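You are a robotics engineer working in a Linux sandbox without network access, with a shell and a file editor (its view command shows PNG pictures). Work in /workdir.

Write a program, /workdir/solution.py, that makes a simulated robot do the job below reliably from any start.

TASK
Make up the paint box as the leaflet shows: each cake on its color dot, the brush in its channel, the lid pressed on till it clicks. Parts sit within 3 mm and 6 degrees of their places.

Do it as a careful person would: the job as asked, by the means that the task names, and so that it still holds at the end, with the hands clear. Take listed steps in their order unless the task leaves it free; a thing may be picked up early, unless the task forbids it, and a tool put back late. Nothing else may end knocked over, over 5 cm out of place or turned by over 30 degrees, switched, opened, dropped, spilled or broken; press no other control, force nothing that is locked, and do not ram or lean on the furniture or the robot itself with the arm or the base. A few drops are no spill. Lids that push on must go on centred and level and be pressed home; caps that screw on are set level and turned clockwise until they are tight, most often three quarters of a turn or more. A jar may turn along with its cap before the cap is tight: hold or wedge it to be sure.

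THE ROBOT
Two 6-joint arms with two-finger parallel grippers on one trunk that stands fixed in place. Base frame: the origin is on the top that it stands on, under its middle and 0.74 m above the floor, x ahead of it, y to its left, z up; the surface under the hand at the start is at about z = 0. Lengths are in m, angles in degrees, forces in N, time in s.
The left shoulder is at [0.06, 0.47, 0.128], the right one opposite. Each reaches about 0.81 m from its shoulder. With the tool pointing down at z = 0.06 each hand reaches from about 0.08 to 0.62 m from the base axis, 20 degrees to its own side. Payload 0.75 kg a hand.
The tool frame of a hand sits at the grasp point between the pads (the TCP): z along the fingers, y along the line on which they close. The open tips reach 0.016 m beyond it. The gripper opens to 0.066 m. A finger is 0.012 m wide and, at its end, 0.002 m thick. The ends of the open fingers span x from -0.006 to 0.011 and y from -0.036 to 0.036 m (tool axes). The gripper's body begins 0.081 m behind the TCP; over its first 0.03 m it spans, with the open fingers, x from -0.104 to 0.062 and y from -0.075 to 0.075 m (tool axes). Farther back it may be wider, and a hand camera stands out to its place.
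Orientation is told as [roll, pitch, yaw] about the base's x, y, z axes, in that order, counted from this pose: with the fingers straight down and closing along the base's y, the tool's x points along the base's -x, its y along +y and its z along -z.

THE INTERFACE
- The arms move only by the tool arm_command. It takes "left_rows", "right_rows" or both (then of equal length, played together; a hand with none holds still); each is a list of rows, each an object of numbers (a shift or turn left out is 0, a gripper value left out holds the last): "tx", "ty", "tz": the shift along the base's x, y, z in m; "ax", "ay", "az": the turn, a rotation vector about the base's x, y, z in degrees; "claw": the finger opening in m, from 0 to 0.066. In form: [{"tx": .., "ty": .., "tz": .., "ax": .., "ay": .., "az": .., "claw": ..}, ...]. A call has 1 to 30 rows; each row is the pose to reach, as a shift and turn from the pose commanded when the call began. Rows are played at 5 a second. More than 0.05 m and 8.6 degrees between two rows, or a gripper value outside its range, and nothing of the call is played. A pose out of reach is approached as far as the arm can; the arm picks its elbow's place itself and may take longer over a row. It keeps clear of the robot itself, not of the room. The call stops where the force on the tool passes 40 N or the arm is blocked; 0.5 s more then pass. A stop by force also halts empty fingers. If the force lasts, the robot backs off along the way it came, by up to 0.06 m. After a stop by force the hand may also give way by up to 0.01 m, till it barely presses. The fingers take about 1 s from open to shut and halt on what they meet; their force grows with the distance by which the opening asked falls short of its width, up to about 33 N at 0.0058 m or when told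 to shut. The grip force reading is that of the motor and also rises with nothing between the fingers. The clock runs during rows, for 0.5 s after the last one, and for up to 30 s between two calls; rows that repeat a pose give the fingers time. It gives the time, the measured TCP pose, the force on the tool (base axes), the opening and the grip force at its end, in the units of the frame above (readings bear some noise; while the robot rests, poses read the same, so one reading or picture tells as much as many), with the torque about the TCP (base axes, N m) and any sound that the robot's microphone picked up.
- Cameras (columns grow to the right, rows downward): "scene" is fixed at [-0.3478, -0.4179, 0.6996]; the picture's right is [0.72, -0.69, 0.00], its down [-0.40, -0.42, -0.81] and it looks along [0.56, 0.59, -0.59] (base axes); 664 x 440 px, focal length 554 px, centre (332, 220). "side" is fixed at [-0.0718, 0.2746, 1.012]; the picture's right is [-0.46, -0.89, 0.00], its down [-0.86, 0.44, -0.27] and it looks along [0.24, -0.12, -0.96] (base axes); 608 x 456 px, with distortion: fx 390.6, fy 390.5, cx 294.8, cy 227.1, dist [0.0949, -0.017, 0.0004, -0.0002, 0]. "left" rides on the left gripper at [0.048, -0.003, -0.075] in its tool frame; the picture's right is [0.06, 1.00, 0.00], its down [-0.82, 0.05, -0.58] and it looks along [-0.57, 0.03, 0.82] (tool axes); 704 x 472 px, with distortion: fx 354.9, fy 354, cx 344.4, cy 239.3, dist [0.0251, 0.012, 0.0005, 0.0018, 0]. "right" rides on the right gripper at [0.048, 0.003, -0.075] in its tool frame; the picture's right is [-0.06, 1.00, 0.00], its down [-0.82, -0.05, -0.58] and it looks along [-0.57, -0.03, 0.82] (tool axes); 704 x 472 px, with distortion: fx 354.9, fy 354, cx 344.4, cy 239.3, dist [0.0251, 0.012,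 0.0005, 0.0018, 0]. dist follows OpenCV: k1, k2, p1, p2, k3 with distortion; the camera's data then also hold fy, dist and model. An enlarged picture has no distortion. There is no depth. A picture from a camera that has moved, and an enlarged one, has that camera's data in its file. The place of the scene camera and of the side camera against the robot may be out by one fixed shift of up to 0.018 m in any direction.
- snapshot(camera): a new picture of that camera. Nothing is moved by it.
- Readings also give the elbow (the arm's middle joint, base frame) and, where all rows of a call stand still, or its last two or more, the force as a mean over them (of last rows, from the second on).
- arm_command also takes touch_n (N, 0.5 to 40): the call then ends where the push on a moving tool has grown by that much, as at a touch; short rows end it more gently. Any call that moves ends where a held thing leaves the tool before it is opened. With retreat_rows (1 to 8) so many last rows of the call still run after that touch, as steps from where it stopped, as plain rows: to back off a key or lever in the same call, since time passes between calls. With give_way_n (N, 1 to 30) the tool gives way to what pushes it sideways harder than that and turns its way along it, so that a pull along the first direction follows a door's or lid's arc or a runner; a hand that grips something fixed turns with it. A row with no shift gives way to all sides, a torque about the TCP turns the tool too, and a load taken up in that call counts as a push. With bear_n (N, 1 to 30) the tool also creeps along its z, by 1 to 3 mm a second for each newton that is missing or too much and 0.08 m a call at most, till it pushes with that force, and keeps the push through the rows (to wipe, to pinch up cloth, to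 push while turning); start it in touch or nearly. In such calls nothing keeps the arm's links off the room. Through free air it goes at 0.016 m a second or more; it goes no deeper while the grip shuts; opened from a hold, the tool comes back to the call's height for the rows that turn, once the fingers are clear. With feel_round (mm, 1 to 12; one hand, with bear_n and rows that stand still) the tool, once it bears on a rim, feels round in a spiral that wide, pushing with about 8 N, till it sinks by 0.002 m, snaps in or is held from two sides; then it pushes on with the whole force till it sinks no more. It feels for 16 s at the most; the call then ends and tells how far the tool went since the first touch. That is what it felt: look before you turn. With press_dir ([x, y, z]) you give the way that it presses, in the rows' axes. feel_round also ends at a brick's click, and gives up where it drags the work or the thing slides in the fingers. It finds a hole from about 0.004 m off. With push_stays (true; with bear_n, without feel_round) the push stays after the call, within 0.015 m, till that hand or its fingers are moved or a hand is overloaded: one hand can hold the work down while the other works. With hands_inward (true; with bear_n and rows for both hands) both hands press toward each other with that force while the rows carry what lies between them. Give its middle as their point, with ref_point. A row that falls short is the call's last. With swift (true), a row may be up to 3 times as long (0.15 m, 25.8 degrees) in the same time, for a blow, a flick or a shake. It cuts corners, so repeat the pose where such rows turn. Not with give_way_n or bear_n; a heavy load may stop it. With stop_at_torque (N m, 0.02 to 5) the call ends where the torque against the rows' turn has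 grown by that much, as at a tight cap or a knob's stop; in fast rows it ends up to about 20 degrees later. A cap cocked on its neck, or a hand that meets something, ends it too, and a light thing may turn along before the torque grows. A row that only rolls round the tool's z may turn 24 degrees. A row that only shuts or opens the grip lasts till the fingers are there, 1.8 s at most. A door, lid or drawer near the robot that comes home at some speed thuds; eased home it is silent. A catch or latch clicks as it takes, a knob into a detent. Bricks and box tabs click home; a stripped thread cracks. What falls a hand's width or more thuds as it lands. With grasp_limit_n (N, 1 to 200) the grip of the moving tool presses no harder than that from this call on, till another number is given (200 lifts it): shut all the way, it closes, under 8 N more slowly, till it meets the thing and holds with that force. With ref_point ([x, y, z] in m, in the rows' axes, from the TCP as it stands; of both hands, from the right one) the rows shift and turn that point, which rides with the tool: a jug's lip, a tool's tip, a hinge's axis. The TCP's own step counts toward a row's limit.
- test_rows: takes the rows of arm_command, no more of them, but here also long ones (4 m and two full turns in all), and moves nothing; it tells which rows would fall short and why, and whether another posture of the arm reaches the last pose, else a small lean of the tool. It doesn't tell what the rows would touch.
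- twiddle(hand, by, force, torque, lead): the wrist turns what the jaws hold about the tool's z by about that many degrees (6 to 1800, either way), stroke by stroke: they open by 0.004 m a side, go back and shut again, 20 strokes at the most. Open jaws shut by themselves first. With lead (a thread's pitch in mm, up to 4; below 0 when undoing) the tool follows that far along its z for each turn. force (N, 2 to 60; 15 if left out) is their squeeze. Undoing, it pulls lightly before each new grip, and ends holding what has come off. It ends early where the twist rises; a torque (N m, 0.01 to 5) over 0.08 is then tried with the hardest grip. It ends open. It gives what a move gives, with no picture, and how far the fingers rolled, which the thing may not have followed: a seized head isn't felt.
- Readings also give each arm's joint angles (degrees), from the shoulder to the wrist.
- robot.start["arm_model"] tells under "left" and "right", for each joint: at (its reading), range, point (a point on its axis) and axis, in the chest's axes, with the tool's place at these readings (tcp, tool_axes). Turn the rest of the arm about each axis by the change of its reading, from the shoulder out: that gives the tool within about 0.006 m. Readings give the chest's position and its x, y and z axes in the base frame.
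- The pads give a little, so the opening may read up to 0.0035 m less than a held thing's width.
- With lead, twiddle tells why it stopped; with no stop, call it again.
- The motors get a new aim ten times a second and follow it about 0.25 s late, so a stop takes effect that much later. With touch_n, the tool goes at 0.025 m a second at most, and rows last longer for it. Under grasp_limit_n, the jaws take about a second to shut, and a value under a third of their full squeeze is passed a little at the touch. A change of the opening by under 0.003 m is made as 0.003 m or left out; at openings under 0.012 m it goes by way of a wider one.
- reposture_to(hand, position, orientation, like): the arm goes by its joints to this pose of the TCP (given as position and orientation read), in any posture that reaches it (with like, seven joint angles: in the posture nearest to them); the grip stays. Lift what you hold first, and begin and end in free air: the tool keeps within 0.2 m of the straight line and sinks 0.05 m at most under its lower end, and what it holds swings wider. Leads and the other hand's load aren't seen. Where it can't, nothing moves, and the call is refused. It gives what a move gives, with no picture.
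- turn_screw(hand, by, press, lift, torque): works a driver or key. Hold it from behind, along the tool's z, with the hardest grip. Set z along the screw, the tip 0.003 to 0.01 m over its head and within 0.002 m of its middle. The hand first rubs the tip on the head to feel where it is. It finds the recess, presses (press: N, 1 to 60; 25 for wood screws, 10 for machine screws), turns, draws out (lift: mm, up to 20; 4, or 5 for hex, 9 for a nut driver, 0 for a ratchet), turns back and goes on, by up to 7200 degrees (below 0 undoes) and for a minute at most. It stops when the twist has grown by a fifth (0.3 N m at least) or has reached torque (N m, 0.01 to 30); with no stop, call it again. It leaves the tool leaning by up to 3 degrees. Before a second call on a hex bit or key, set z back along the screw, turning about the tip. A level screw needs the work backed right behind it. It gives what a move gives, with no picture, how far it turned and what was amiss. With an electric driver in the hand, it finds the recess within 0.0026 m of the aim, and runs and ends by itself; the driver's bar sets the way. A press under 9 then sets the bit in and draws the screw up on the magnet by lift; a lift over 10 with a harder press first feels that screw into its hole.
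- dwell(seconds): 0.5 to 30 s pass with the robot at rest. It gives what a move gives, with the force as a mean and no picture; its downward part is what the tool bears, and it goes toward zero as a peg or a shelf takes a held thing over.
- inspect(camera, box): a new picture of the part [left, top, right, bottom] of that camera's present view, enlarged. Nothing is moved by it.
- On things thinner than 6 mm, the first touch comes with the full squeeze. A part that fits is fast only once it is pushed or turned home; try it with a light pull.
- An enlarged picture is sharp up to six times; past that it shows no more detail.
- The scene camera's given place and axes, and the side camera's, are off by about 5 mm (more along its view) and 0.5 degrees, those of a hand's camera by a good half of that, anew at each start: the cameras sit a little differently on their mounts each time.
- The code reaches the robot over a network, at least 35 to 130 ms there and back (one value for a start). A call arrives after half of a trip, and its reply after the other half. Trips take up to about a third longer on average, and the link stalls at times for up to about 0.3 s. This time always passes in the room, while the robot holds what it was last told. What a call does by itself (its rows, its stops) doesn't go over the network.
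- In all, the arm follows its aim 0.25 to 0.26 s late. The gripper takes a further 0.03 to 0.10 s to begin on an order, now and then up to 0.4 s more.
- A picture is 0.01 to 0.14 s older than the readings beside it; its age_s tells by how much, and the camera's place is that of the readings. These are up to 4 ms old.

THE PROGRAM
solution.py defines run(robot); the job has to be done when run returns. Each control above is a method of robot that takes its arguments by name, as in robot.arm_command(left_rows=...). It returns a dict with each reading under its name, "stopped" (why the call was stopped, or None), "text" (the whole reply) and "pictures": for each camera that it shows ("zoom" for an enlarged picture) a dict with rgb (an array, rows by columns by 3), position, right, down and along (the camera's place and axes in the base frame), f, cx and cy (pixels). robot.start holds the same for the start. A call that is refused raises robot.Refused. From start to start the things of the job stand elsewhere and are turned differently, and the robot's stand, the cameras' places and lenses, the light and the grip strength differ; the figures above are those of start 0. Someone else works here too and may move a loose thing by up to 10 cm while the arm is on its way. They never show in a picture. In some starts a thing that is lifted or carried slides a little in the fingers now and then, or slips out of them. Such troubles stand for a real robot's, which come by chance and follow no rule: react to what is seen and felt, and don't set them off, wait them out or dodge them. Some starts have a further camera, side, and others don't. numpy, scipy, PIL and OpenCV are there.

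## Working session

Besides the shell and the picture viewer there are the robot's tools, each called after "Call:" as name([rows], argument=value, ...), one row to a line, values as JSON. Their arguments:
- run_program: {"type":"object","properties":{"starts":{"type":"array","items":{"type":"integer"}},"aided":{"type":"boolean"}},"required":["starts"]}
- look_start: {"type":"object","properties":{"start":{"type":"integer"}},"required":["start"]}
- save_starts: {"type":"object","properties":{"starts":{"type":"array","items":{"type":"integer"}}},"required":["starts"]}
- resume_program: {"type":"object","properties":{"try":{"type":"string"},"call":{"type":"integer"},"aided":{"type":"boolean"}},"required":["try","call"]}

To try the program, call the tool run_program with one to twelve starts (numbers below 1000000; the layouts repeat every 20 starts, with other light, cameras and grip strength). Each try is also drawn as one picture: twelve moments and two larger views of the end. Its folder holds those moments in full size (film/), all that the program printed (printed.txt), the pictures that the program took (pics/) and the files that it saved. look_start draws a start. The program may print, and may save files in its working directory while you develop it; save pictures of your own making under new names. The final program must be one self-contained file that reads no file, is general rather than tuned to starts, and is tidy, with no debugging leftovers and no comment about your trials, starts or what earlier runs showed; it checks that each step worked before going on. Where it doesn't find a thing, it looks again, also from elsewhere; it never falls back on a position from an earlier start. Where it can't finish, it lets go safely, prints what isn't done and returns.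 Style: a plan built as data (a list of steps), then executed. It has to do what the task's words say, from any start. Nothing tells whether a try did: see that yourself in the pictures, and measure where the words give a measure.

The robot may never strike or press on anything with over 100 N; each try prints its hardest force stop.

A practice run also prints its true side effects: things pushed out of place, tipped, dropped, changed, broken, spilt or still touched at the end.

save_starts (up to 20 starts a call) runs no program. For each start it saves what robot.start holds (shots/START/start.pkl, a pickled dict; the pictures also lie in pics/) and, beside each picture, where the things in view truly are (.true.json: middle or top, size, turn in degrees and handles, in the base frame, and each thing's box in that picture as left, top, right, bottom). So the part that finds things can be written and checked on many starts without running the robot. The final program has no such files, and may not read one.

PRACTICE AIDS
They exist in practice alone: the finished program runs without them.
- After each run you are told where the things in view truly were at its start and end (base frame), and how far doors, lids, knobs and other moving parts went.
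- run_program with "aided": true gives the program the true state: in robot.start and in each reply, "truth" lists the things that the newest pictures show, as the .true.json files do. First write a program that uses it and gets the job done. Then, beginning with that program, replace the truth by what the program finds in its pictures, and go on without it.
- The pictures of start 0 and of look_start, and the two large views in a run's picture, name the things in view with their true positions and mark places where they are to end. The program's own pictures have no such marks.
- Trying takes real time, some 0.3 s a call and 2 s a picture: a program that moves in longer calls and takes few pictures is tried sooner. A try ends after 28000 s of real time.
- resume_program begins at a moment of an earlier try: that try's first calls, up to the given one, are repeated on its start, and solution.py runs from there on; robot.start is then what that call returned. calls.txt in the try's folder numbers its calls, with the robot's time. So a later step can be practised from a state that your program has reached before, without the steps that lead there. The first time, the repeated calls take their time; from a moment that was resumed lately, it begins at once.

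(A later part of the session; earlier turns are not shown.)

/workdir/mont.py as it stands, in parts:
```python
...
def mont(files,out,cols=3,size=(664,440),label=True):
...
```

View /workdir/v/a.png

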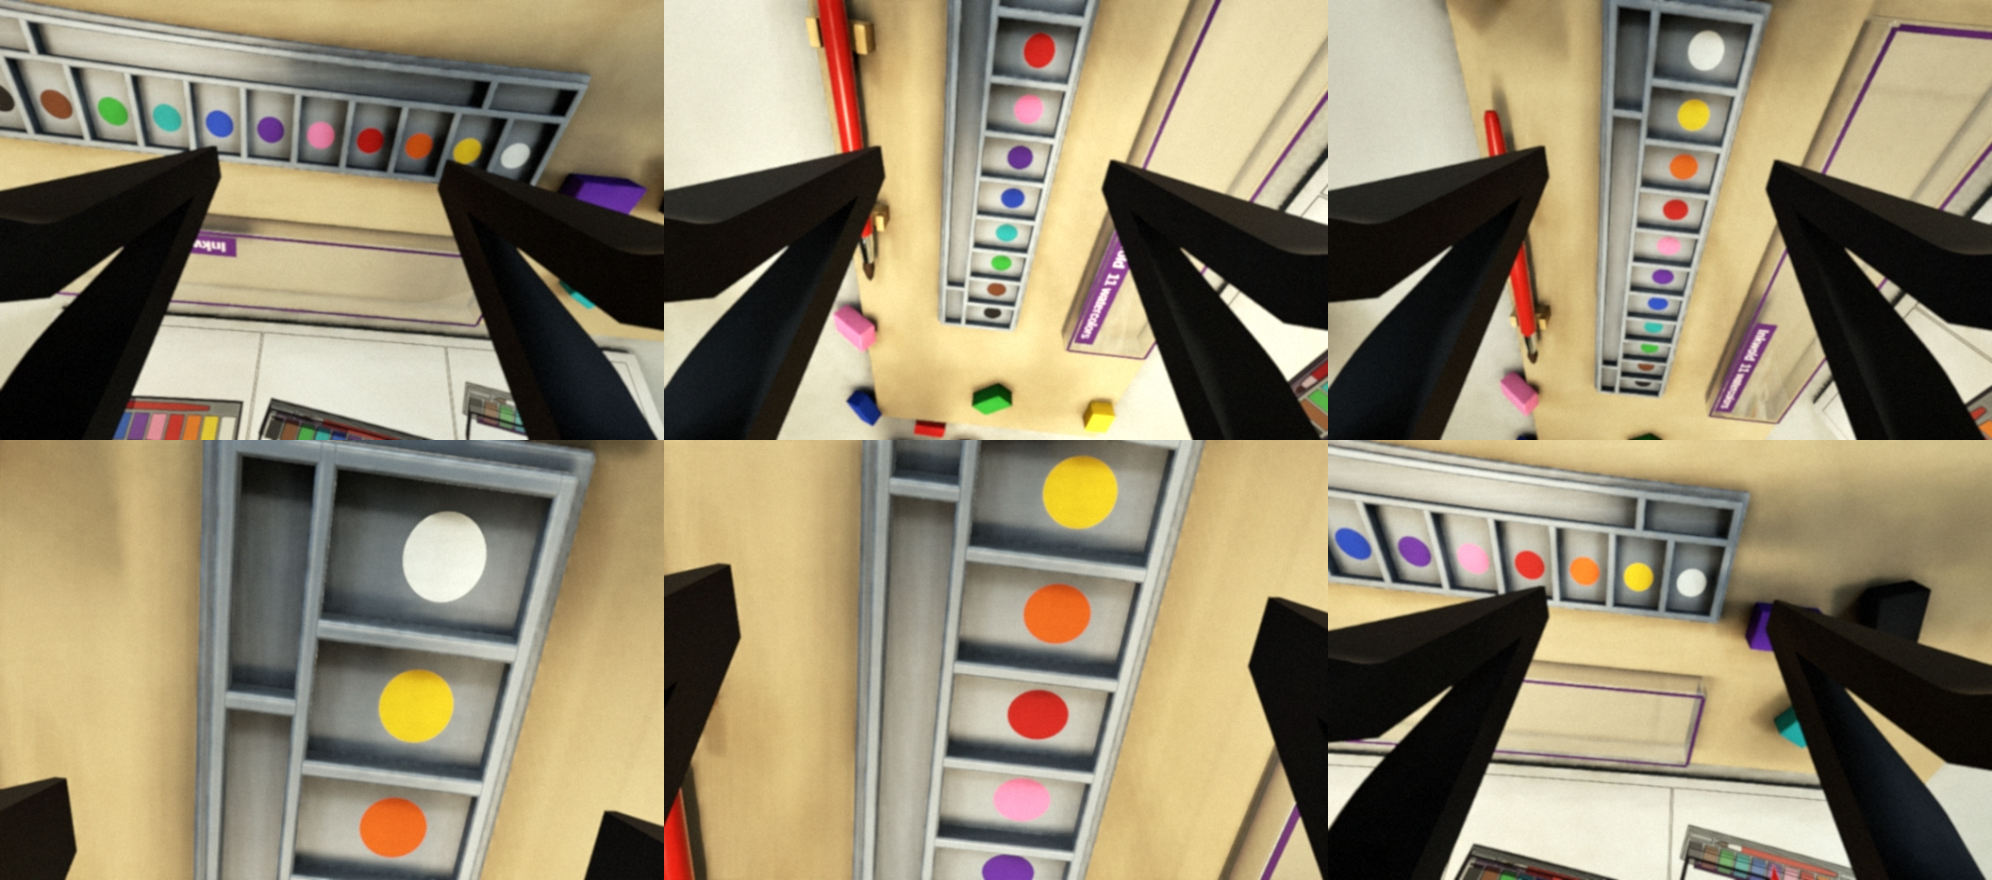

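View /workdir/v/b.png

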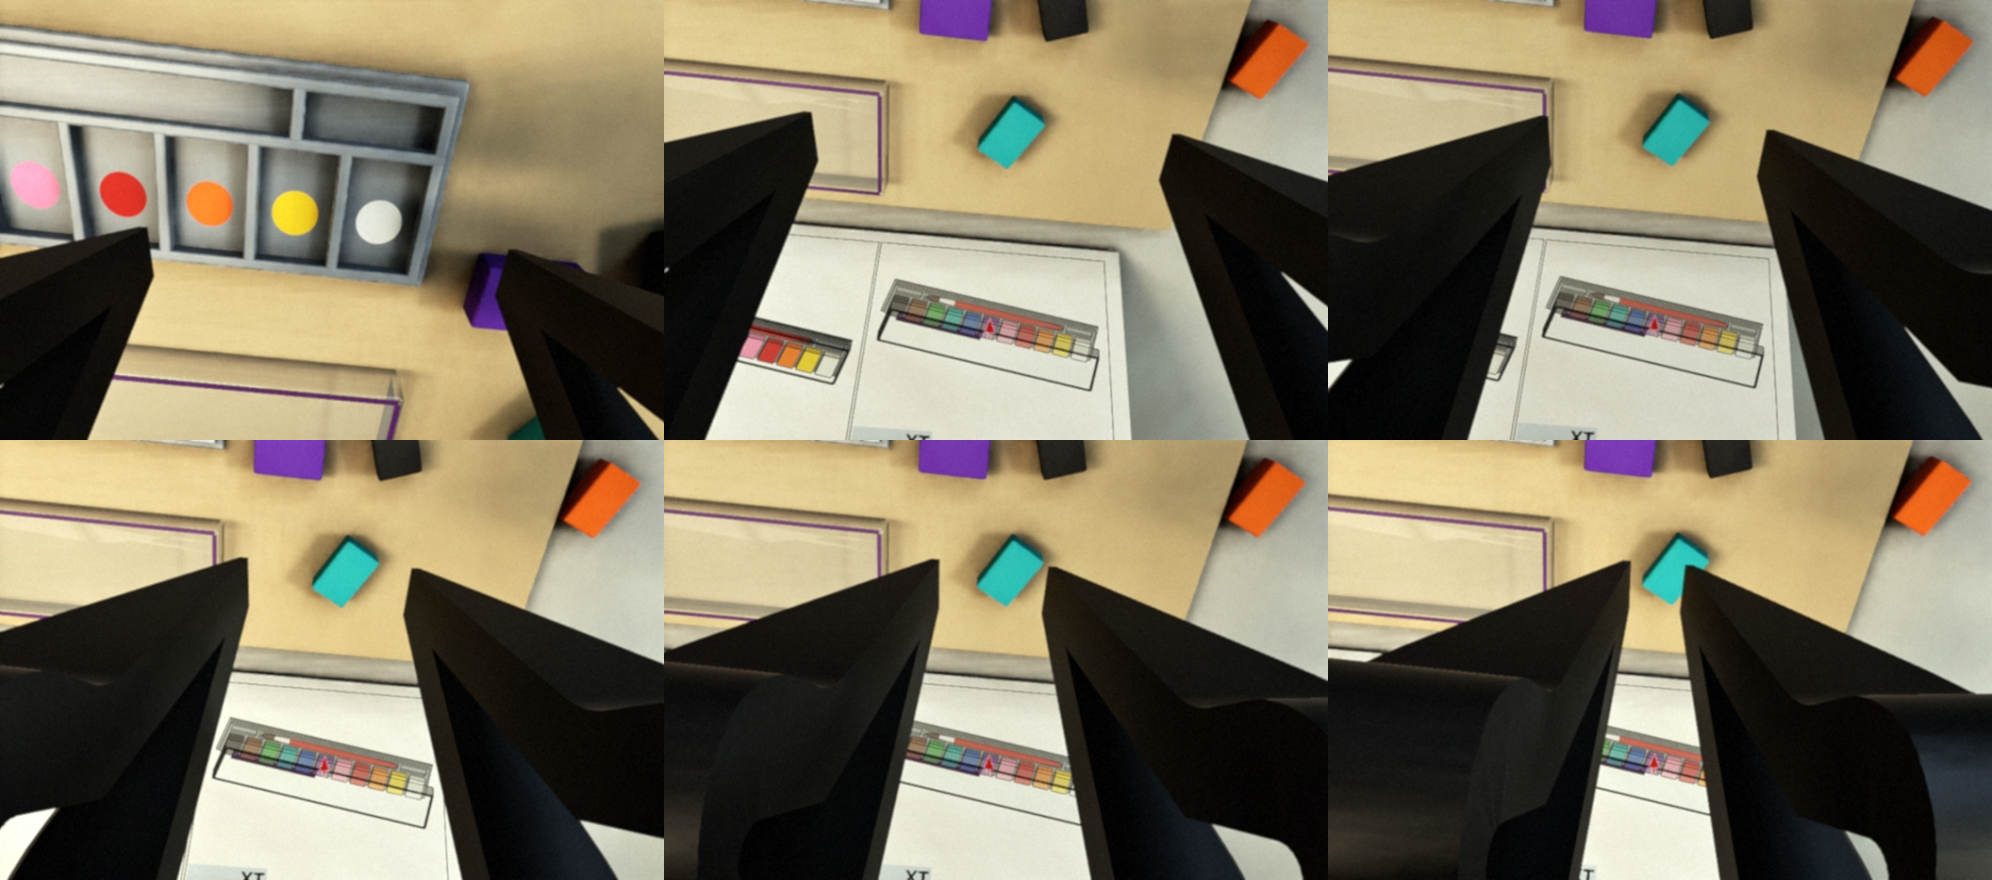

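```bash
cd /workdir; cat > cal.py <<'E'
import numpy as np, cv2, pickle, itertools
from scipy.spatial.transform import Rotation as Rot
from scipy.optimize import least_squares
np.set_printoptions(precision=2,suppress=True,linewidth=200)
def T(R=np.eye(3),p=(0,0,0)):
    M=np.eye(4); M[:3,:3]=R; M[:3,3]=p; return M
def ex(v): return T(Rot.from_rotvec(v[3:],degrees=True).as_matrix(),v[:3])
def lg(M): return np.r_[M[:3,3],Rot.from_matrix(M[:3,:3]).as_rotvec(degrees=True)]
inv=np.linalg.inv
def ap(M,P): return P@M[:3,:3].T+M[:3,3]
class View:
    def __init__(s,p):
        s.rgb=p['rgb']; s.f=p['f']; s.c=np.array([p['cx']-.5,p['cy']-.5])
        if 'dist' in p:
            K=np.array([[p['f'],0,s.c[0]],[0,p['fy'],s.c[1]],[0,0,1]]); K2=K.copy(); K2[1,1]=s.f
            s.rgb=cv2.undistort(s.rgb,K,np.array(p['dist']),None,K2)
        s.T=T(Rot.from_matrix(np.c_[p['right'],p['down'],p['along']]).as_matrix(),np.array(p['position'])*1000)
        s.im=cv2.GaussianBlur(s.rgb.astype(np.float32),(0,0),0.7); s.hsv=cv2.cvtColor(s.im/255,cv2.COLOR_RGB2HSV)
    def pr(s,Pc): return Pc[...,:2]/Pc[...,2:]*s.f+s.c
    def ray(s,uv): return np.c_[(np.atleast_2d(uv)-s.c)/s.f,np.ones(len(np.atleast_2d(uv)))]
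    def samp(s,uv): return cv2.remap(s.im,uv[...,0].astype(np.float32),uv[...,1].astype(np.float32),cv2.INTER_LINEAR,borderMode=cv2.BORDER_REPLICATE)
HUE={1:(44,60,.7),2:(14,32,.7),3:(-10,10,.7),4:(315,350,.25),5:(255,290,.45),6:(215,245,.45),7:(160,190,.45),8:(95,140,.45)}
G0=dict(pitch=24.,wx=7.,wl=33.,ww=22.,H=8.,fl=1.5,r=6.3,L=273.,W=58.,fh=2.,cx=-17.5,cw=12.,ox=25.5,oy=133.,stop=95.,sw=2.)
def blobs(v):
    out=[]
    for i,(a,b,sm) in HUE.items():
        m=((v.hsv[...,0]-a)%360<b-a)&(v.hsv[...,1]>sm)&(v.hsv[...,2]>.2)
        n,l,st,c=cv2.connectedComponentsWithStats(m.astype(np.uint8))
        for k in range(1,n):
            if st[k,4]>25 and st[k,4]>0.55*st[k,2]*st[k,3]: out.append((i,c[k],st[k,4]))
    return out
def dots(g): return np.array([[g['wx'],(5-i)*g['pitch'],g['fl']] for i in range(11)])
def coarse(v,case):
    B=blobs(v); D=dots(G0); C0=inv(v.T)@case; best=None
    pred=v.pr(ap(C0,D)); z=ap(C0,D)[:,2]
    B=[b for b in B if np.linalg.norm(b[1]-pred[b[0]])<v.f*.22 and .3<b[2]/(np.pi*(6.3*v.f/z[b[0]])**2)<1.8]
    def fit(S):
        f=lambda x:np.r_[(v.pr(ap(C0@ex(x),D[[b[0] for b in S]]))-np.array([b[1] for b in S])).ravel()*355/v.f,lg(inv(C0@ex(x))@C0)[3:]/3,(inv(C0@ex(x))[:3,3]-inv(C0)[:3,3])/10]
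        return least_squares(f,np.zeros(6),loss='soft_l1').x
    for a,b in itertools.combinations(B,2):
        if a[0]==b[0]: continue
        x=fit([a,b]); pr=v.pr(ap(C0@ex(x),D)); S=[q for q in B if np.linalg.norm(q[1]-pr[q[0]])<v.f/60]
        if best is None or len(S)>len(best): best=S
        if len(S)>=.8*len(B): break
    if best is None: return None
    return C0@ex(fit(best))
def model(g):
    """points, outward direction, kind"""
    P=[];N=[];K=[]
    def seg(a,b,n,out,k):
        for t in (np.arange(n)+.5)/n: P.append(np.array(a)*(1-t)+np.array(b)*t); N.append(out); K.append(k)
    H=g['H']
    for d in dots(g):
        for a in np.arange(12)*np.pi/6:
            o=np.array([np.cos(a),np.sin(a),0]); P.append(d+o*g['r']); N.append(o); K.append('dot')
        x,y=d[:2]; a,b=g['wl']/2,g['ww']/2
        for s in(1,-1):
            seg((x-a+2,y+s*b,H),(x+a-2,y+s*b,H),6,(0,-s,0),'rib'); seg((x+s*a,y-b+2,H),(x+s*a,y+b-2,H),4,(-s,0,0),'end')
    for s in(1,-1):
        seg((g['cx']+s*g['cw']/2,-88,H),(g['cx']+s*g['cw']/2,88,H),30,(-s,0,0),'chan')
        seg((s*g['ox'],-130,H),(s*g['ox'],130,H),40,(s,0,0),'out')
        seg((-23,s*g['oy'],H),(23,s*g['oy'],H),8,(0,s,0),'outy')
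        for t in(1,-1): seg((g['cx']-4,s*(g['stop']+t*g['sw']/2),H),(g['cx']+4,s*(g['stop']+t*g['sw']/2),H),3,(0,s*t,0),'stop')
        for z,k in((g['fh'],'ft'),(0,'fb')):
            seg((s*g['W']/2,-134,z),(s*g['W']/2,134,z),40,(s,0,0),k); seg((-27,s*g['L']/2,z),(27,s*g['L']/2,z),8,(0,s,0),k)
    return np.array(P),np.array(N,float),np.array(K)
def measure(v,C,g,k):
    P,N,K=model(g); eye=inv(C)[:3,3]; facing=((eye-P)*N).sum(1)>0
    ok=np.ones(len(P),bool); ok[(K=='ft')&facing]=False; ok[(K=='fb')&~facing]=False
    up=P+(eye-P)*((g['H']-P[:,2])/(eye[2]-P[:,2]))[:,None]
    ok[(K=='dot')&((abs(up[:,0]-g['wx'])>15.5)|(abs(up[:,1]-np.round(P[:,1]/24)*24)>10))]=False
    ok[(K=='ft')&(abs(up[:,0])<26.5)&(abs(up[:,1])<134)]=False
    uv=v.pr(ap(C,P)); t=v.pr(ap(C,P+np.cross(N,[0,0,1])*.1))-uv; n=np.c_[t[:,1],-t[:,0]]; n/=np.linalg.norm(n,axis=1)[:,None]
    n*=np.sign(((v.pr(ap(C,P+N*.1))-uv)*n).sum(1))[:,None]
    h,w=v.rgb.shape[:2]; ok&=(uv[:,0]>8)&(uv[:,0]<w-8)&(uv[:,1]>8)&(uv[:,1]<h-8)
    dark=cv2.dilate(cv2.morphologyEx((v.im.max(2)<38).astype(np.uint8),cv2.MORPH_OPEN,np.ones((9,9))),np.ones((11,11)))
    ui=np.clip(uv.round().astype(int),0,[w-1,h-1]); ok&=dark[ui[:,1],ui[:,0]]==0
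    s=np.arange(-k-1,k+1.01,.5); pr=v.samp(uv[:,None]+n[:,None]*s[None,:,None]); d=pr[:,2:]-pr[:,:-2]; s=s[1:-1]
    sc=-d.mean(2); isd=K=='dot'; fl=(K=='ft')|(K=='fb')
    sc[isd]=np.linalg.norm(d[isd],axis=2); sc[fl]=(d[fl,:,0]-d[fl,:,2])*1.5
    j=np.clip(np.argmax(sc*np.exp(-.5*(s/k)**2),1),1,len(s)-2); i=np.arange(len(P)); a,b,c=sc[i,j-1],sc[i,j],sc[i,j+1]
    off=s[j]+.5*np.clip(.5*(a-c)/np.minimum(a-2*b+c,-1e-6),-1,1); ok&=(b>5)&(abs(off)<k)
    return np.where(ok)[0],(uv+n*off[:,None])[ok],n[ok]
def refine(v,C,g,ks=(8,5,3,3),C0=None):
    P,N,K=model(g)
    for it,k in enumerate(ks):
        k=k*(v.f/355)**.5
        i,uv,n=measure(v,C,g,k)
        if it==0 and len(ks)>2: m=np.isin(K[i],('dot','ft','fb')); i,uv,n=i[m],uv[m],n[m]
        f=lambda x:np.r_[((v.pr(ap(C@ex(x),P[i]))-uv)*n).sum(1),x*.02]
        r=least_squares(f,np.zeros(6),loss='cauchy',f_scale=k/6); C=C@ex(r.x)
    return C,(i,uv,n),r.fun[:-6]
def load(run):
    D=pickle.load(open(f'runs/{run}/log.pkl','rb')); c=[t for t in D['start']['truth'] if t['name']=='paint case'][0]['centre']
    return D,T(p=(272,c[1]*1000,9))
if __name__=='__main__':
    V=[]
    for run in('004_start4','004_start1'):
        D,case=load(run)
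        for e in D['log']:
            if e['kind']!='pic' or e['tag']=='claw': continue
            v=View(e['pic']); C=coarse(v,case)
            if C is None: continue
            C,m,r=refine(v,C,G0); V.append(dict(run=run,e=e,v=v,C=C,case=case,m=m,r=r))
    g=dict(G0); keys=[k for k in g if k not in('pitch',)]
    for rnd in range(4):
        good=[a for a in V if np.median(abs(a['r']))<.8*(a['v'].f/355) and len(a['r'])>120]
        P0=model(g)[0]; dP=[model({**g,k:g[k]+1})[0]-P0 for k in keys]
        A=np.eye(len(keys))*1e-3;b=np.zeros(len(keys))
        for a in good:
            i,uv,n=a['m'];v=a['v'];C=a['C']; res=lambda C,P:((v.pr(ap(C,P[i]))-uv)*n).sum(1)
            r=res(C,P0); w=1/np.sqrt(1+(r/.6)**2)
            Jc=np.array([(res(C@ex(e*.01),P0)-r)/.01 for e in np.eye(6)]).T*w[:,None]; Jg=np.array([(res(C,P0+d*.01)-r)/.01 for d in dP]).T*w[:,None]
            Q=Jg-Jc@np.linalg.lstsq(Jc,Jg,rcond=None)[0]; A+=Q.T@Q; b+=Q.T@(r*w)
        # the outer flange defines the origin
        x=-np.linalg.solve(A,b)
        for k,d in zip(keys,x): g[k]+=d*1.3
        for a in V: a['C'],a['m'],a['r']=refine(a['v'],a['C'],g,(4,3))
        print(len(good),len(V),np.median([np.median(abs(a['r'])) for a in good]),{k:round(float(x),2) for k,x in g.items()})
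    pickle.dump((g,[{k:a[k] for k in('run','C','case','r')}|dict(T=a['v'].T,f=a['v'].f,rd=a['e']['r'],h=a['e']['h'],tag=a['e']['tag']) for a in V]),open('cal.pkl','wb'))
    from mont import mont
    ims=[]
    for a in [a for a in V if a['e']['tag']=='zoom'][:12:2]:
        im=a['v'].rgb[...,::-1].copy(); P=model(g)[0]
        for u in a['v'].pr(ap(a['C'],P[a['m'][0]])): cv2.circle(im,tuple((u*16).astype(int)),20,(0,0,255),-1,16,4)
        ims.append(im)
    mont(ims,'v/a.png',3)
E
time python3 cal.py
```

```text
128 151 0.46146522281664587 {'pitch': 24.0, 'wx': 7.04, 'wl': 32.73, 'ww': 21.43, 'H': 7.61, 'fl': 1.66, 'r': 6.35, 'L': 273.19, 'W': 58.18, 'fh': 1.51, 'cx': -17.48, 'cw': 11.81, 'ox': 25.56, 'oy': 133.19, 'stop': 94.85, 'sw': 2.43}
143 151 0.36191711591974285 {'pitch': 24.0, 'wx': 7.07, 'wl': 32.56, 'ww': 21.23, 'H': 7.13, 'fl': 1.75, 'r': 6.39, 'L': 273.32, 'W': 58.31, 'fh': 0.96, 'cx': -17.44, 'cw': 11.8, 'ox': 25.58, 'oy': 133.32, 'stop': 94.7, 'sw': 2.73}
143 151 0.31105273540193024 {'pitch': 24.0, 'wx': 7.07, 'wl': 32.46, 'ww': 21.18, 'H': 7.06, 'fl': 2.14, 'r': 6.41, 'L': 273.27, 'W': 58.29, 'fh': 0.92, 'cx': -17.44, 'cw': 11.83, 'ox': 25.59, 'oy': 133.35, 'stop': 94.61, 'sw': 2.87}
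142 151 0.3050061671150016 {'pitch': 24.0, 'wx': 7.08, 'wl': 32.42, 'ww': 21.17, 'H': 7.16, 'fl': 2.53, 'r': 6.42, 'L': 273.2, 'W': 58.24, 'fh': 1.1, 'cx': -17.44, 'cw': 11.84, 'ox': 25.6, 'oy': 133.35, 'stop': 94.6, 'sw': 2.9}
real	0m51.300s
user	0m50.646s
sys	0m2.131s
```

View /workdir/v/a.png

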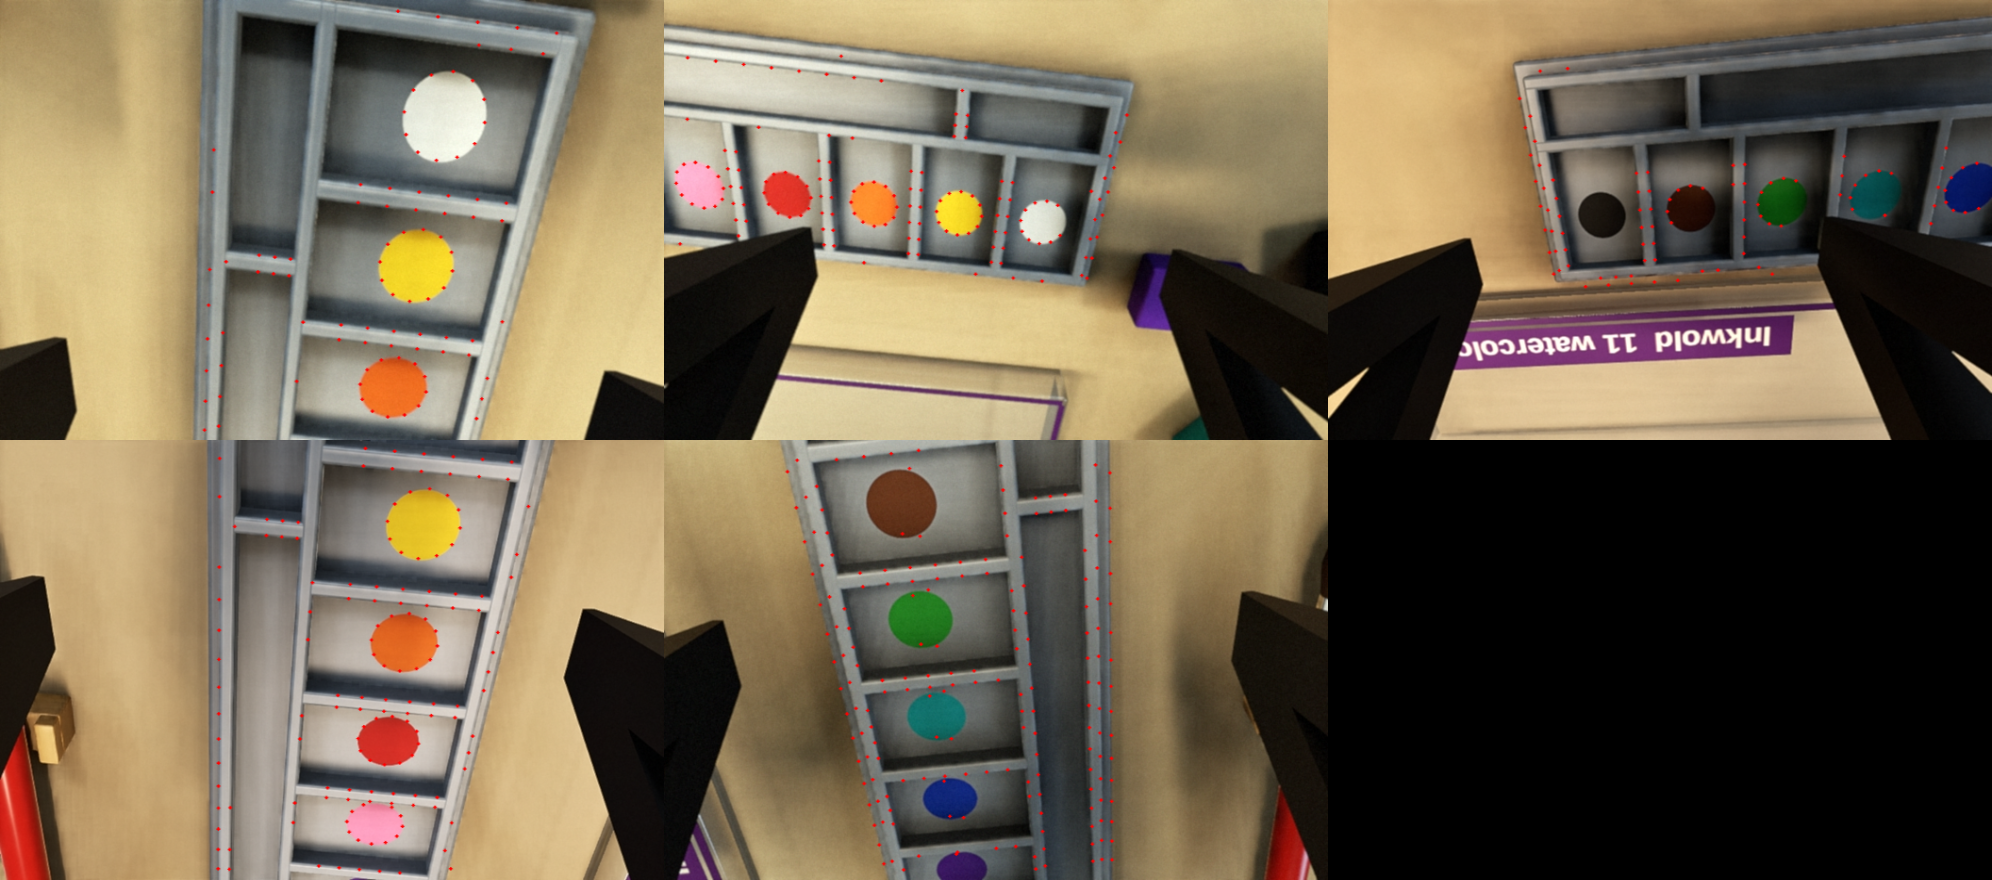

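```bash
cd /workdir; python3 -c "
import cv2
im=cv2.imread('runs/002_start4/pics/008_zoom.png')
cv2.imwrite('v/b.png',cv2.resize(im[180:400,70:360],None,fx=4,fy=4,interpolation=cv2.INTER_CUBIC))"
```

```text
(no output)
```

View /workdir/v/b.png

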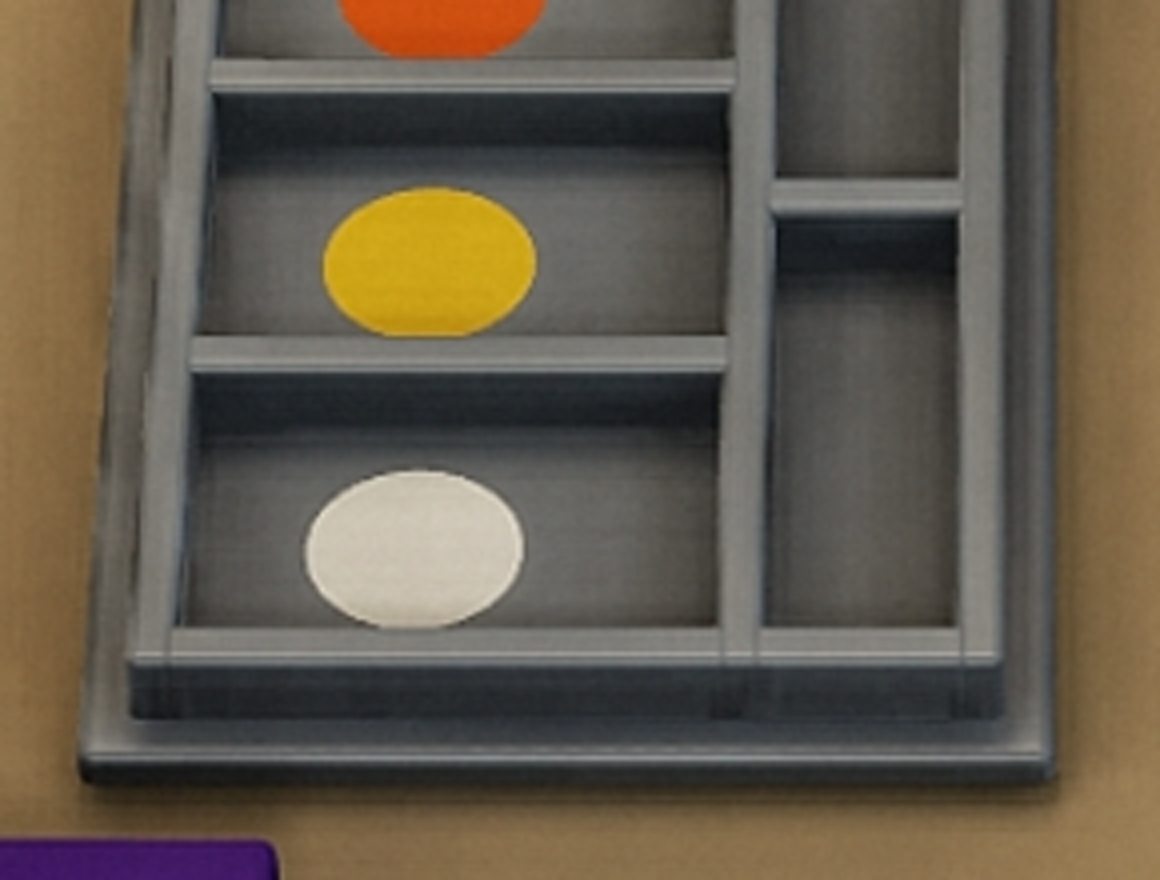

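```bash
cd /workdir; sed -i "s/^G0=.*/G0=dict(pitch=24.,wx=7.07,wl=32.4,ww=21.3,H=8.,fl=3.2,r=6.4,L=273.2,W=58.2,fh=2.5,cx=-17.44,cw=11.8,ox=25.6,oy=133.35,stop=94.6,sw=2.7)/; s/if k not in('pitch',)/if k not in('pitch','H')/; s/ks=(8,5,3,3)/ks=(8,8,5,4,3,3)/; s/if it==0 and len/if it<2 and len/" cal.py; python3 cal.py
cat > kin.py <<'E'
from cal import *
g,V=pickle.load(open('cal.pkl','rb'))
R0=np.diag([-1.,1,-1])
IDX=[0,1,3,4,5,6]
class Chain:
    def __init__(s,st,h):
        m=st['arm_model'][h]; Ch=T(np.array(st['chest axes']).T,np.array(st['chest position'])*1000)
        s.q0=np.array(m['at'])[IDX]; s.p=ap(Ch,np.array(m['point'])[IDX]*1000); s.a=np.array(m['axis'])[IDX]@Ch[:3,:3].T; s.a/=np.linalg.norm(s.a,axis=1)[:,None]
        s.T0=Ch@T(Rot.from_matrix(np.array(m['tool_axes']).T).as_matrix(),np.array(m['tcp'])*1000)
    def fk(s,q,jac=False):
        M=np.eye(4); Rs=Rot.from_rotvec(s.a*(q-s.q0)[:,None],degrees=True).as_matrix(); A=[];P=[]
        for R,p,a in zip(Rs,s.p,s.a):
            A.append(M[:3,:3]@a); P.append(ap(M,p)); M=M@T(R,p-R@p)
        M=M@s.T0
        if jac: return M,np.array(A),np.array(P)
        return M
def rpose(r,h): return T(Rot.from_euler('xyz',r[h+'_orientation'],degrees=True).as_matrix()@R0,np.array(r[h+'_position'])*1000)
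if __name__=='__main__':
  for run in('004_start4','004_start1'):
    D,case=load(run)
    for h in('left','right'):
        ch=Chain(D['start'],h)
        A=[a for a in V if a['run']==run and a['h']==h and np.median(abs(a['r']))<.45*(a['f']/355) and len(a['r'])>150]
        print(run,h,len(A))
        Q=[np.array(a['rd'][h+'_joint angles'])[IDX] for a in A]
        print(' fk vs reading',np.std([lg(inv(ch.fk(q))@rpose(a['rd'],h)) for a,q in zip(A,Q)],0),np.mean([lg(inv(ch.fk(q))@rpose(a['rd'],h)) for a,q in zip(A,Q)],0))
        Ms=np.array([lg(inv(rpose(a['rd'],h))@a['T']) for a in A]); print(' mount',Ms.mean(0),Ms.std(0)); M=ex(Ms.mean(0))
        def res(x):
            out=[]
            for a,q in zip(A,Q):
                Tt=ch.fk(q+x[:6])@inv(ch.fk(q))@a['T']@ex(x[6:12])
                true=case@inv(a['C'])
                # error told at the TCP, base axes
                E1=Tt@inv(M); E2=true@inv(M)
                out.append(np.r_[E2[:3,3]-E1[:3,3],Rot.from_matrix(E2[:3,:3]@E1[:3,:3].T).as_rotvec(degrees=True)])
            return np.array(out)
        print(' raw',res(np.zeros(12)).mean(0),res(np.zeros(12)).std(0))
        r=least_squares(lambda x:np.r_[(res(x)*[1,1,1,2,2,2]).ravel(),x[6:9]/2.5,x[9:]/.3],np.zeros(12),loss='soft_l1'); print(' fit',r.x,'res',res(r.x).std(0))
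        if run=='004_start4' and h=='left':
            for a,q,e in zip(A,Q,res(r.x)): print('   ',a['tag'],q.round(),e,len(a['r']))
E
python3 kin.py | sed 's/  */ /g'
```

```text
145 151 0.29969487763075775 {'pitch': 24.0, 'wx': 7.09, 'wl': 32.4, 'ww': 21.2, 'H': 8.0, 'fl': 3.45, 'r': 6.41, 'L': 273.14, 'W': 58.14, 'fh': 2.13, 'cx': -17.43, 'cw': 11.83, 'ox': 25.59, 'oy': 133.35, 'stop': 94.6, 'sw': 2.88}
142 151 0.29262337947206474 {'pitch': 24.0, 'wx': 7.09, 'wl': 32.38, 'ww': 21.18, 'H': 8.0, 'fl': 3.61, 'r': 6.41, 'L': 273.03, 'W': 58.05, 'fh': 2.28, 'cx': -17.42, 'cw': 11.82, 'ox': 25.6, 'oy': 133.33, 'stop': 94.6, 'sw': 2.9}
143 151 0.2894850264780243 {'pitch': 24.0, 'wx': 7.09, 'wl': 32.36, 'ww': 21.18, 'H': 8.0, 'fl': 3.68, 'r': 6.41, 'L': 272.99, 'W': 58.03, 'fh': 2.31, 'cx': -17.42, 'cw': 11.82, 'ox': 25.6, 'oy': 133.32, 'stop': 94.6, 'sw': 2.9}
144 151 0.289905982395034 {'pitch': 24.0, 'wx': 7.09, 'wl': 32.36, 'ww': 21.18, 'H': 8.0, 'fl': 3.72, 'r': 6.41, 'L': 272.97, 'W': 58.03, 'fh': 2.33, 'cx': -17.42, 'cw': 11.82, 'ox': 25.61, 'oy': 133.32, 'stop': 94.6, 'sw': 2.9}
004_start4 left 32
 fk vs reading [0.26 0.35 0.3 0.05 0.05 0.05] [ 0.14 -0.14 -0.14 0. 0.01 0.01]
 mount [ 47.51 -2.67 -75.2 -28.08 -26.41 83.73] [0.21 0.26 0.17 0.08 0.07 0.03]
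 raw [-4.53 -0.18 -0.15 -1.48 1.08 2.96] [6.22 0.92 2.36 0.19 3.86 0.32]
 fit [-0.7 -0.74 0.99 2.23 -0.67 1.56 -2.05 0.42 0.64 0.01 -0.06 -0.02] res [5.74 0.27 2.54 0.12 3.85 0.06]
 [60. 6. 92. 0. 82. 60.] [ 1.14 -0.3 0.2 0.03 0.11 0.02] 567
 [60. 19. 91. 0. 72. 60.] [-2. -0.11 -0.2 0.14 -0.21 0.03] 245
 [59. 7. 93. 0. 81. 14.] [ 0.17 0.25 0.02 -0.11 -0.35 -0.02] 450
 [60. 19. 90. 0. 72. 15.] [ 0.99 0.43 -0.39 -0.04 0.08 0.01] 329
 [ 57. 8. 93. 0. 81. -33.] [-0.14 0.23 -0.57 -0.23 -0.55 -0.01] 505
 [ 61. 19. 90. 0. 72. -29.] [ 0.65 0.09 -0.54 -0.1 -0.32 0.01] 383
 [ 62. 19. 91. 0. 72. -74.] [-28.92 -0.04 -12.85 -0.2 -21.11 0. ] 198
 [ 57. 8. 92. 0. 82. -34.] [-0.29 0.5 -0.54 -0.22 -0.56 0. ] 519
 [ 61. 19. 90. 0. 72. -29.] [ 0.71 0.01 -0.37 -0.09 -0.36 0.01] 385
 [60. 8. 92. 0. 81. 60.] [ 0.96 -0.17 0.23 0.03 0.16 0.01] 552
 [60. 19. 91. 0. 71. 60.] [-2.49 -0.08 -0.44 0.11 -0.41 0.05] 255
 [ 60. 10. 89. -0. 82. 105.] [-0.01 -0.07 0.1 0.03 -0.1 0. ] 308
 [ 60. 18. 91. -0. 71. 105.] [-1.66 -0.13 -0.05 -0.01 0.21 0.06] 178
 [ 59. 13. 86. -0. 83. 149.] [-0.06 -0.61 0.07 0.07 -0.2 0.05] 248
 [ 60. 17. 92. -0. 71. 150.] [ 0.36 -0.33 -0.06 0.01 -0.15 0.03] 286
 [ 50. -6. 114. 15. 59. 44.] [ 1.22 -0.16 0.75 -0.03 0.1 -0.02] 541
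 [ 68. 34. 55. -8. 110. 66.] [ 1.07 0.59 -0.21 0.02 0.47 0.02] 484
 [ 74. 5. 98. -15. 75. 78.] [13.74 0.23 6.15 -0.01 5.65 0.03] 507
 [ 47. -7. 115. 16. 59. -50.] [ 1.09 -0.32 -0.46 -0.41 -0.27 -0.08] 464
 [ 65. 32. 65. -8. 101. -25.] [ 0.07 0.56 -0.4 -0.01 -0.3 0.04] 450
 [ 70. 7. 102. -15. 69. -15.] [ 1.95 -0.11 0.94 0.06 0.37 0.02] 427
 [ 56. 10. 108. 0. 63. -35.] [ 1.22 -0.07 0.06 -0.08 -0.21 0.03] 499
 small [ 56. 10. 109. -1. 63. -34.] [-0.62 -0.18 0.32 0.03 0.11 0.04] 164
 small [ 54. 10. 109. 0. 63. -36.] [-0.74 -0.04 0.16 0.09 0.1 0.02] 178
 small [ 56. 9. 111. -0. 60. -33.] [-0.57 -0.12 0.49 0.06 0.18 0.02] 151
 small [ 55. 9. 112. -1. 58. -32.] [-0.49 0.22 0.08 0.03 0.31 -0.05] 161
 small [ 55. 9. 110. -1. 60. -29.] [-0.62 -0.12 0.09 -0.02 0.24 0.01] 165
 small [ 56. 9. 111. 0. 59. -28.] [-0.46 0.1 0.34 0.11 0.51 0. ] 165
 small [ 56. 9. 111. 0. 59. -27.] [-0.48 -0.08 0.48 0.07 0.44 -0.01] 160
 small [ 57. 8. 111. -2. 60. -24.] [-0.62 -0.3 0.55 0.18 0.68 -0.12] 165
 small [ 58. 8. 110. -2. 63. -23.] [-0.07 -0.06 0.58 0.03 0.89 -0.29] 178
 [ 54. 8. 109. -0. 64. 53.] [-3.4 0.18 -0.03 0.03 -1.39 0.11] 205
004_start4 right 17
 fk vs reading [0.37 0.28 0.33 0.05 0.04 0.04] [ 0.1 0.28 -0.25 -0.02 -0.02 -0. ]
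 mount [ 47.06 3.12 -74.12 -26.93 -28.58 90.3 ] [0.38 0.48 0.13 0.04 0.08 0.04]
 raw [-0.01 -2.91 4.97 0.33 1.74 -1.16] [3.8 1.13 1.23 0.2 1.57 0.14]
 fit [-0.61 -0.76 0.51 1.36 0.46 0.37 0.01 2.22 0.23 0.2 -0.03 -0.02] res [3.62 0.34 1.55 0.15 1.53 0.07]
004_start1 left 31
 fk vs reading [0.29 0.29 0.28 0.03 0.05 0.06] [-0.16 -0.06 -0.07 -0.01 0.01 0.03]
 mount [ 47.69 -3.15 -75.21 -28.11 -26.5 83.6 ] [0.22 0.24 0.13 0.08 0.05 0.03]
 raw [-4.98 1.49 2.11 -1.73 1.46 0.96] [13.74 0.95 3.83 0.3 5.44 0.35]
 fit [-0.88 -1.22 0.94 2.71 -0.43 -0.53 0.66 -0.94 2.12 0.36 -0.13 -0.1 ] res [13.58 0.47 3.94 0.15 5.35 0.08]
004_start1 right 25
 fk vs reading [0.22 0.24 0.32 0.05 0.05 0.03] [ 0.21 -0.01 -0.15 -0. 0. 0.01]
 mount [ 48.13 2.44 -73.83 -26.82 -28.53 90.19] [0.71 0.6 0.22 0.05 0.07 0.03]
 raw [-2.85 -2.39 4.65 0.82 1.89 -2.34] [3.19 2.33 1.08 0.2 1.31 0.29]
 fit [-0.79 -0.5 0.01 2.03 0.51 1.12 0.47 -2.53 -2.4 0.05 -0.14 -0.1 ] res [3.16 0.16 1.41 0.1 1.25 0.04]
```

```bash
cd /workdir; cat > kin2.py <<'E'
from kin import *
import cal
def grav(ch,q):
    M,A,P=ch.fk(q,True); pts=[(P[1]+P[2])/2,(P[2]+P[4])/2,(P[4]+M[:3,3])/2]; m=[.8,.7,.8]; first=[1,2,5]
    return np.array([sum(mm*9.81e-3*np.dot(np.cross(p-P[j],[0,0,-1]),A[j]) for p,mm,f in zip(pts,m,first) if j<=f) for j in range(6)])
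out={}
for run in('004_start4','004_start1'):
    D,case=load(run)
    for h in('left','right'):
        ch=Chain(D['start'],h)
        A=[a for a in V if a['run']==run and a['h']==h]
        E=[e for e in D['log'] if e['kind']=='pic' and e['h']==h and e['tag']!='claw']
        Q=[np.array(a['rd'][h+'_joint angles'])[IDX] for a in A]
        for a,q in zip(A,Q):
            a['v']=View([e for e in E if e['r']['time']==a['rd']['time'] and e['pic']['f']==a['f']][0]['pic']) ; a['q']=q; a['g']=grav(ch,q)
        M=ex(np.mean([lg(inv(rpose(a['rd'],h))@a['T']) for a in A],0))
        def pred(x,a): return ch.fk(a['q']+x[:6]+np.r_[0,x[12:16],0]*a['g'])@inv(ch.fk(a['q']))@a['T']@ex(x[6:12])
        def res(x,A):
            out=[]
            for a in A:
                true=case@inv(a['C']); Tt=pred(x,a); tip=(true@inv(M))[:3,3]; foot=np.array([275,tip[1],15]); Dl=true@inv(Tt)
                out.append(np.r_[ap(Dl,foot)-foot,lg(Dl)[3:]])
            return np.array(out)
        B=[a for a in A if np.median(abs(a['r']))<.45*(a['f']/355) and len(a['r'])>150]
        for sag in(0.001,0.001,1):
            r=least_squares(lambda x:np.r_[(res(x,B)*[3,3,3,6,2,10]).ravel(),x[:6]/2,x[6:9]/2,x[9:12]/.3,x[12:]/sag],np.zeros(16),loss='cauchy')
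            for a in A: a['C'],a['m'],a['r']=refine(a['v'],inv(pred(r.x,a))@case,g,(5,4,3,3))
            B=[a for a in A if np.median(abs(a['r']))<.45*(a['f']/355) and len(a['r'])>100]
            e=res(r.x,B); print(run,h,len(B),len(A),r.x,'\n    mad',1.48*np.median(abs(e),0),'max',abs(e).max(0))
        out[run,h]=r.x
        if run=='004_start1' and h=='right':
            for a,ee in zip(B,e): print('   ',a['tag'],a['q'].round(),ee,len(a['r']))
pickle.dump(out,open('kin.pkl','wb'))
E
python3 kin2.py | sed 's/  */ /g'
```

```text
004_start4 left 25 39 [-0.82 -0.57 0.78 2.28 -0.58 1.42 -1.77 0.27 0.38 -0.03 -0.04 -0.03 0. -0. 0. -0. ] 
 mad [0.39 0.22 0.47 0.08 0.47 0.05] max [ 2.84 0.69 2.24 0.32 21.16 0.2 ]
004_start4 left 25 39 [-0.87 -0.53 0.69 2.35 -0.49 1.38 -1.7 0.14 0.52 -0.06 -0.05 -0.03 0. -0. -0. -0. ] 
 mad [0.27 0.16 0.37 0.16 0.36 0.06] max [ 2.8 0.64 2.14 0.32 21.13 0.23]
004_start4 left 26 39 [-0.82 -0.71 0.73 2.29 -0.58 1.44 -1.54 0.38 0.22 -0.05 -0.08 -0.06 0.04 0.01 -0.24 -0.27] 
 mad [0.25 0.18 0.24 0.1 0.79 0.04] max [ 2.8 0.63 1.97 0.35 21.17 0.23]
004_start4 right 22 35 [-0.48 -0.45 0.58 1.27 0.17 0.46 -0.81 2.78 -2.57 0.04 0.01 0.04 0. -0. 0. -0. ] 
 mad [1.59 0.16 0.6 0.16 0.91 0.1 ] max [ 2.79 0.87 2.91 1.6 31.21 0.19]
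004_start4 right 22 35 [-0.36 -0.56 0.54 1.32 0.2 0.61 -1.2 1.82 -1.93 0.12 -0.13 -0.04 0. -0. -0. -0. ] 
 mad [0.61 0.24 0.6 0.22 0.68 0.08] max [ 2.77 1.21 3.7 1.66 31.21 0.23]
004_start4 right 20 35 [-0.31 -1.34 1.98 1.26 -0.17 0.64 -0.94 2.22 -0.96 0.34 -0.19 -0.06 0.06 -0.3 0.09 -0.36] 
 mad [0.33 0.18 0.5 0.16 0.88 0.09] max [ 2.89 0.91 2.85 2.25 30.85 0.26]
004_start1 left 30 39 [-0.4 -1.22 1.05 2.33 -0.51 0.06 1.74 -1.52 1.22 0.15 -0.3 -0.17 0. -0. -0. -0. ] 
 mad [0.32 0.13 0.25 0.11 0.57 0.05] max [ 3.06 2. 2.77 2.76 29.46 1.75]
004_start1 left 31 39 [-0.4 -1.85 1.18 2.34 -0.61 0.07 1.7 -1.22 1.59 0.3 -0.26 -0.16 0.08 -0. -0. -0. ] 
 mad [0.2 0.13 0.22 0.08 0.71 0.05] max [ 2.65 1.81 2.6 2.42 28.97 1.29]
004_start1 left 34 39 [-0.41 -1.94 1.46 2.36 -0.5 0.04 1.64 -1.7 2.19 0.29 -0.24 -0.16 0.09 -0.11 0.33 -0.58] 
 mad [0.23 0.13 0.2 0.1 0.62 0.05] max [ 2.44 1.06 2.6 2.49 28.81 1.24]
004_start1 right 23 38 [-0.79 -0.44 0.03 2.04 0.44 1.07 0.47 -2.44 -2.97 -0.03 -0.19 -0.08 0. -0. -0. -0. ] 
 mad [0.53 0.12 0.32 0.12 0.67 0.07] max [2.63 0.5 1.27 2.67 6.51 1.44]
004_start1 right 21 38 [-0.81 -0.5 0.09 2.1 0.39 1. 0.83 -2.66 -2.76 -0.06 -0.3 -0.11 0. -0. -0. -0. ] 
 mad [0.53 0.1 0.32 0.14 0.74 0.04] max [ 2.84 0.36 1.32 1.94 16.12 0.5 ]
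004_start1 right 21 38 [-0.79 -0.82 0.01 2.1 0.32 1.02 0.74 -2.5 -2.71 -0.01 -0.31 -0.11 0.04 0.05 -0.1 -0.1 ] 
 mad [0.32 0.12 0.28 0.15 0.73 0.05] max [2.46 0.41 1.61 0.31 6.52 0.24]
 [63. 13. 83. 0. 84. 62.] [ 0.67 0.06 -0.06 0.05 0.34 0.04] 548
 [63. 25. 81. 0. 75. 62.] [ 0.2 -0.17 -0.1 0.01 0.46 0.02] 391
 [62. 14. 83. 0. 84. 16.] [-1.89 -0.09 0.04 -0.24 -3.2 -0.24] 298
 [63. 26. 80. 0. 76. 18.] [-2.19 0.01 -0.04 -0.08 -0.65 0. ] 203
 [ 60. 15. 83. 0. 84. -30.] [-0.09 -0.05 -0.11 0.02 0.04 -0.06] 483
 [ 63. 26. 79. 0. 76. -27.] [-0.24 0.19 -0.87 0.11 -0.85 -0.05] 299
 [ 60. 15. 83. 0. 84. -31.] [ 0.22 -0.19 -0.19 -0.01 -0.07 0.01] 517
 [ 63. 26. 79. 0. 76. -27.] [-0.12 0.03 -0.93 0.17 -1.06 -0.08] 283
 [63. 16. 82. 0. 84. 62.] [ 0.48 0.23 0.23 -0.02 0.33 0.02] 549
 [63. 25. 80. -0. 75. 62.] [ 0.2 -0.18 -0.21 0. 0.23 -0.01] 354
 [ 63. 18. 79. -0. 86. 107.] [-2.03 0.02 0.08 0.31 -2.07 0.19] 209
 [ 63. 24. 81. -0. 75. 107.] [-2.04 0.09 0.03 -0.09 -0.08 0.01] 185
 [ 55. 0. 107. 13. 59. 50.] [-2.46 -0.08 0.19 -0.14 -1.1 -0.07] 337
 [54. 28. 67. 12. 94. 54.] [-2.07 -0.06 -0. -0.04 0.23 0.03] 315
 [ 69. 49. 29. -8. 121. 66.] [-0.06 0.11 0.29 0.12 0.21 -0.02] 523
 [ 76. 13. 88. -15. 78. 78.] [-1.27 -0.06 0.74 -0.06 6.52 0.02] 468
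 [ 51. -1. 108. 15. 59. -45.] [ 0.13 0.06 -1.61 0.1 0.12 0.04] 455
 [ 72. 14. 92. -14. 72. -15.] [ 0.01 -0.33 0.33 -0.14 0.55 0.01] 475
 small [ 58. 14. 103. 2. 63. -32.] [ 0.13 -0.41 -0.27 -0.26 0.5 0.04] 227
 [57. 16. 99. 0. 67. 57.] [ 0.2 -0.01 0.03 -0.23 0.73 -0.06] 164
 zoom [57. 16. 99. 0. 67. 57.] [ 0.21 -0.04 -0.32 0.22 1.96 0.05] 119
```

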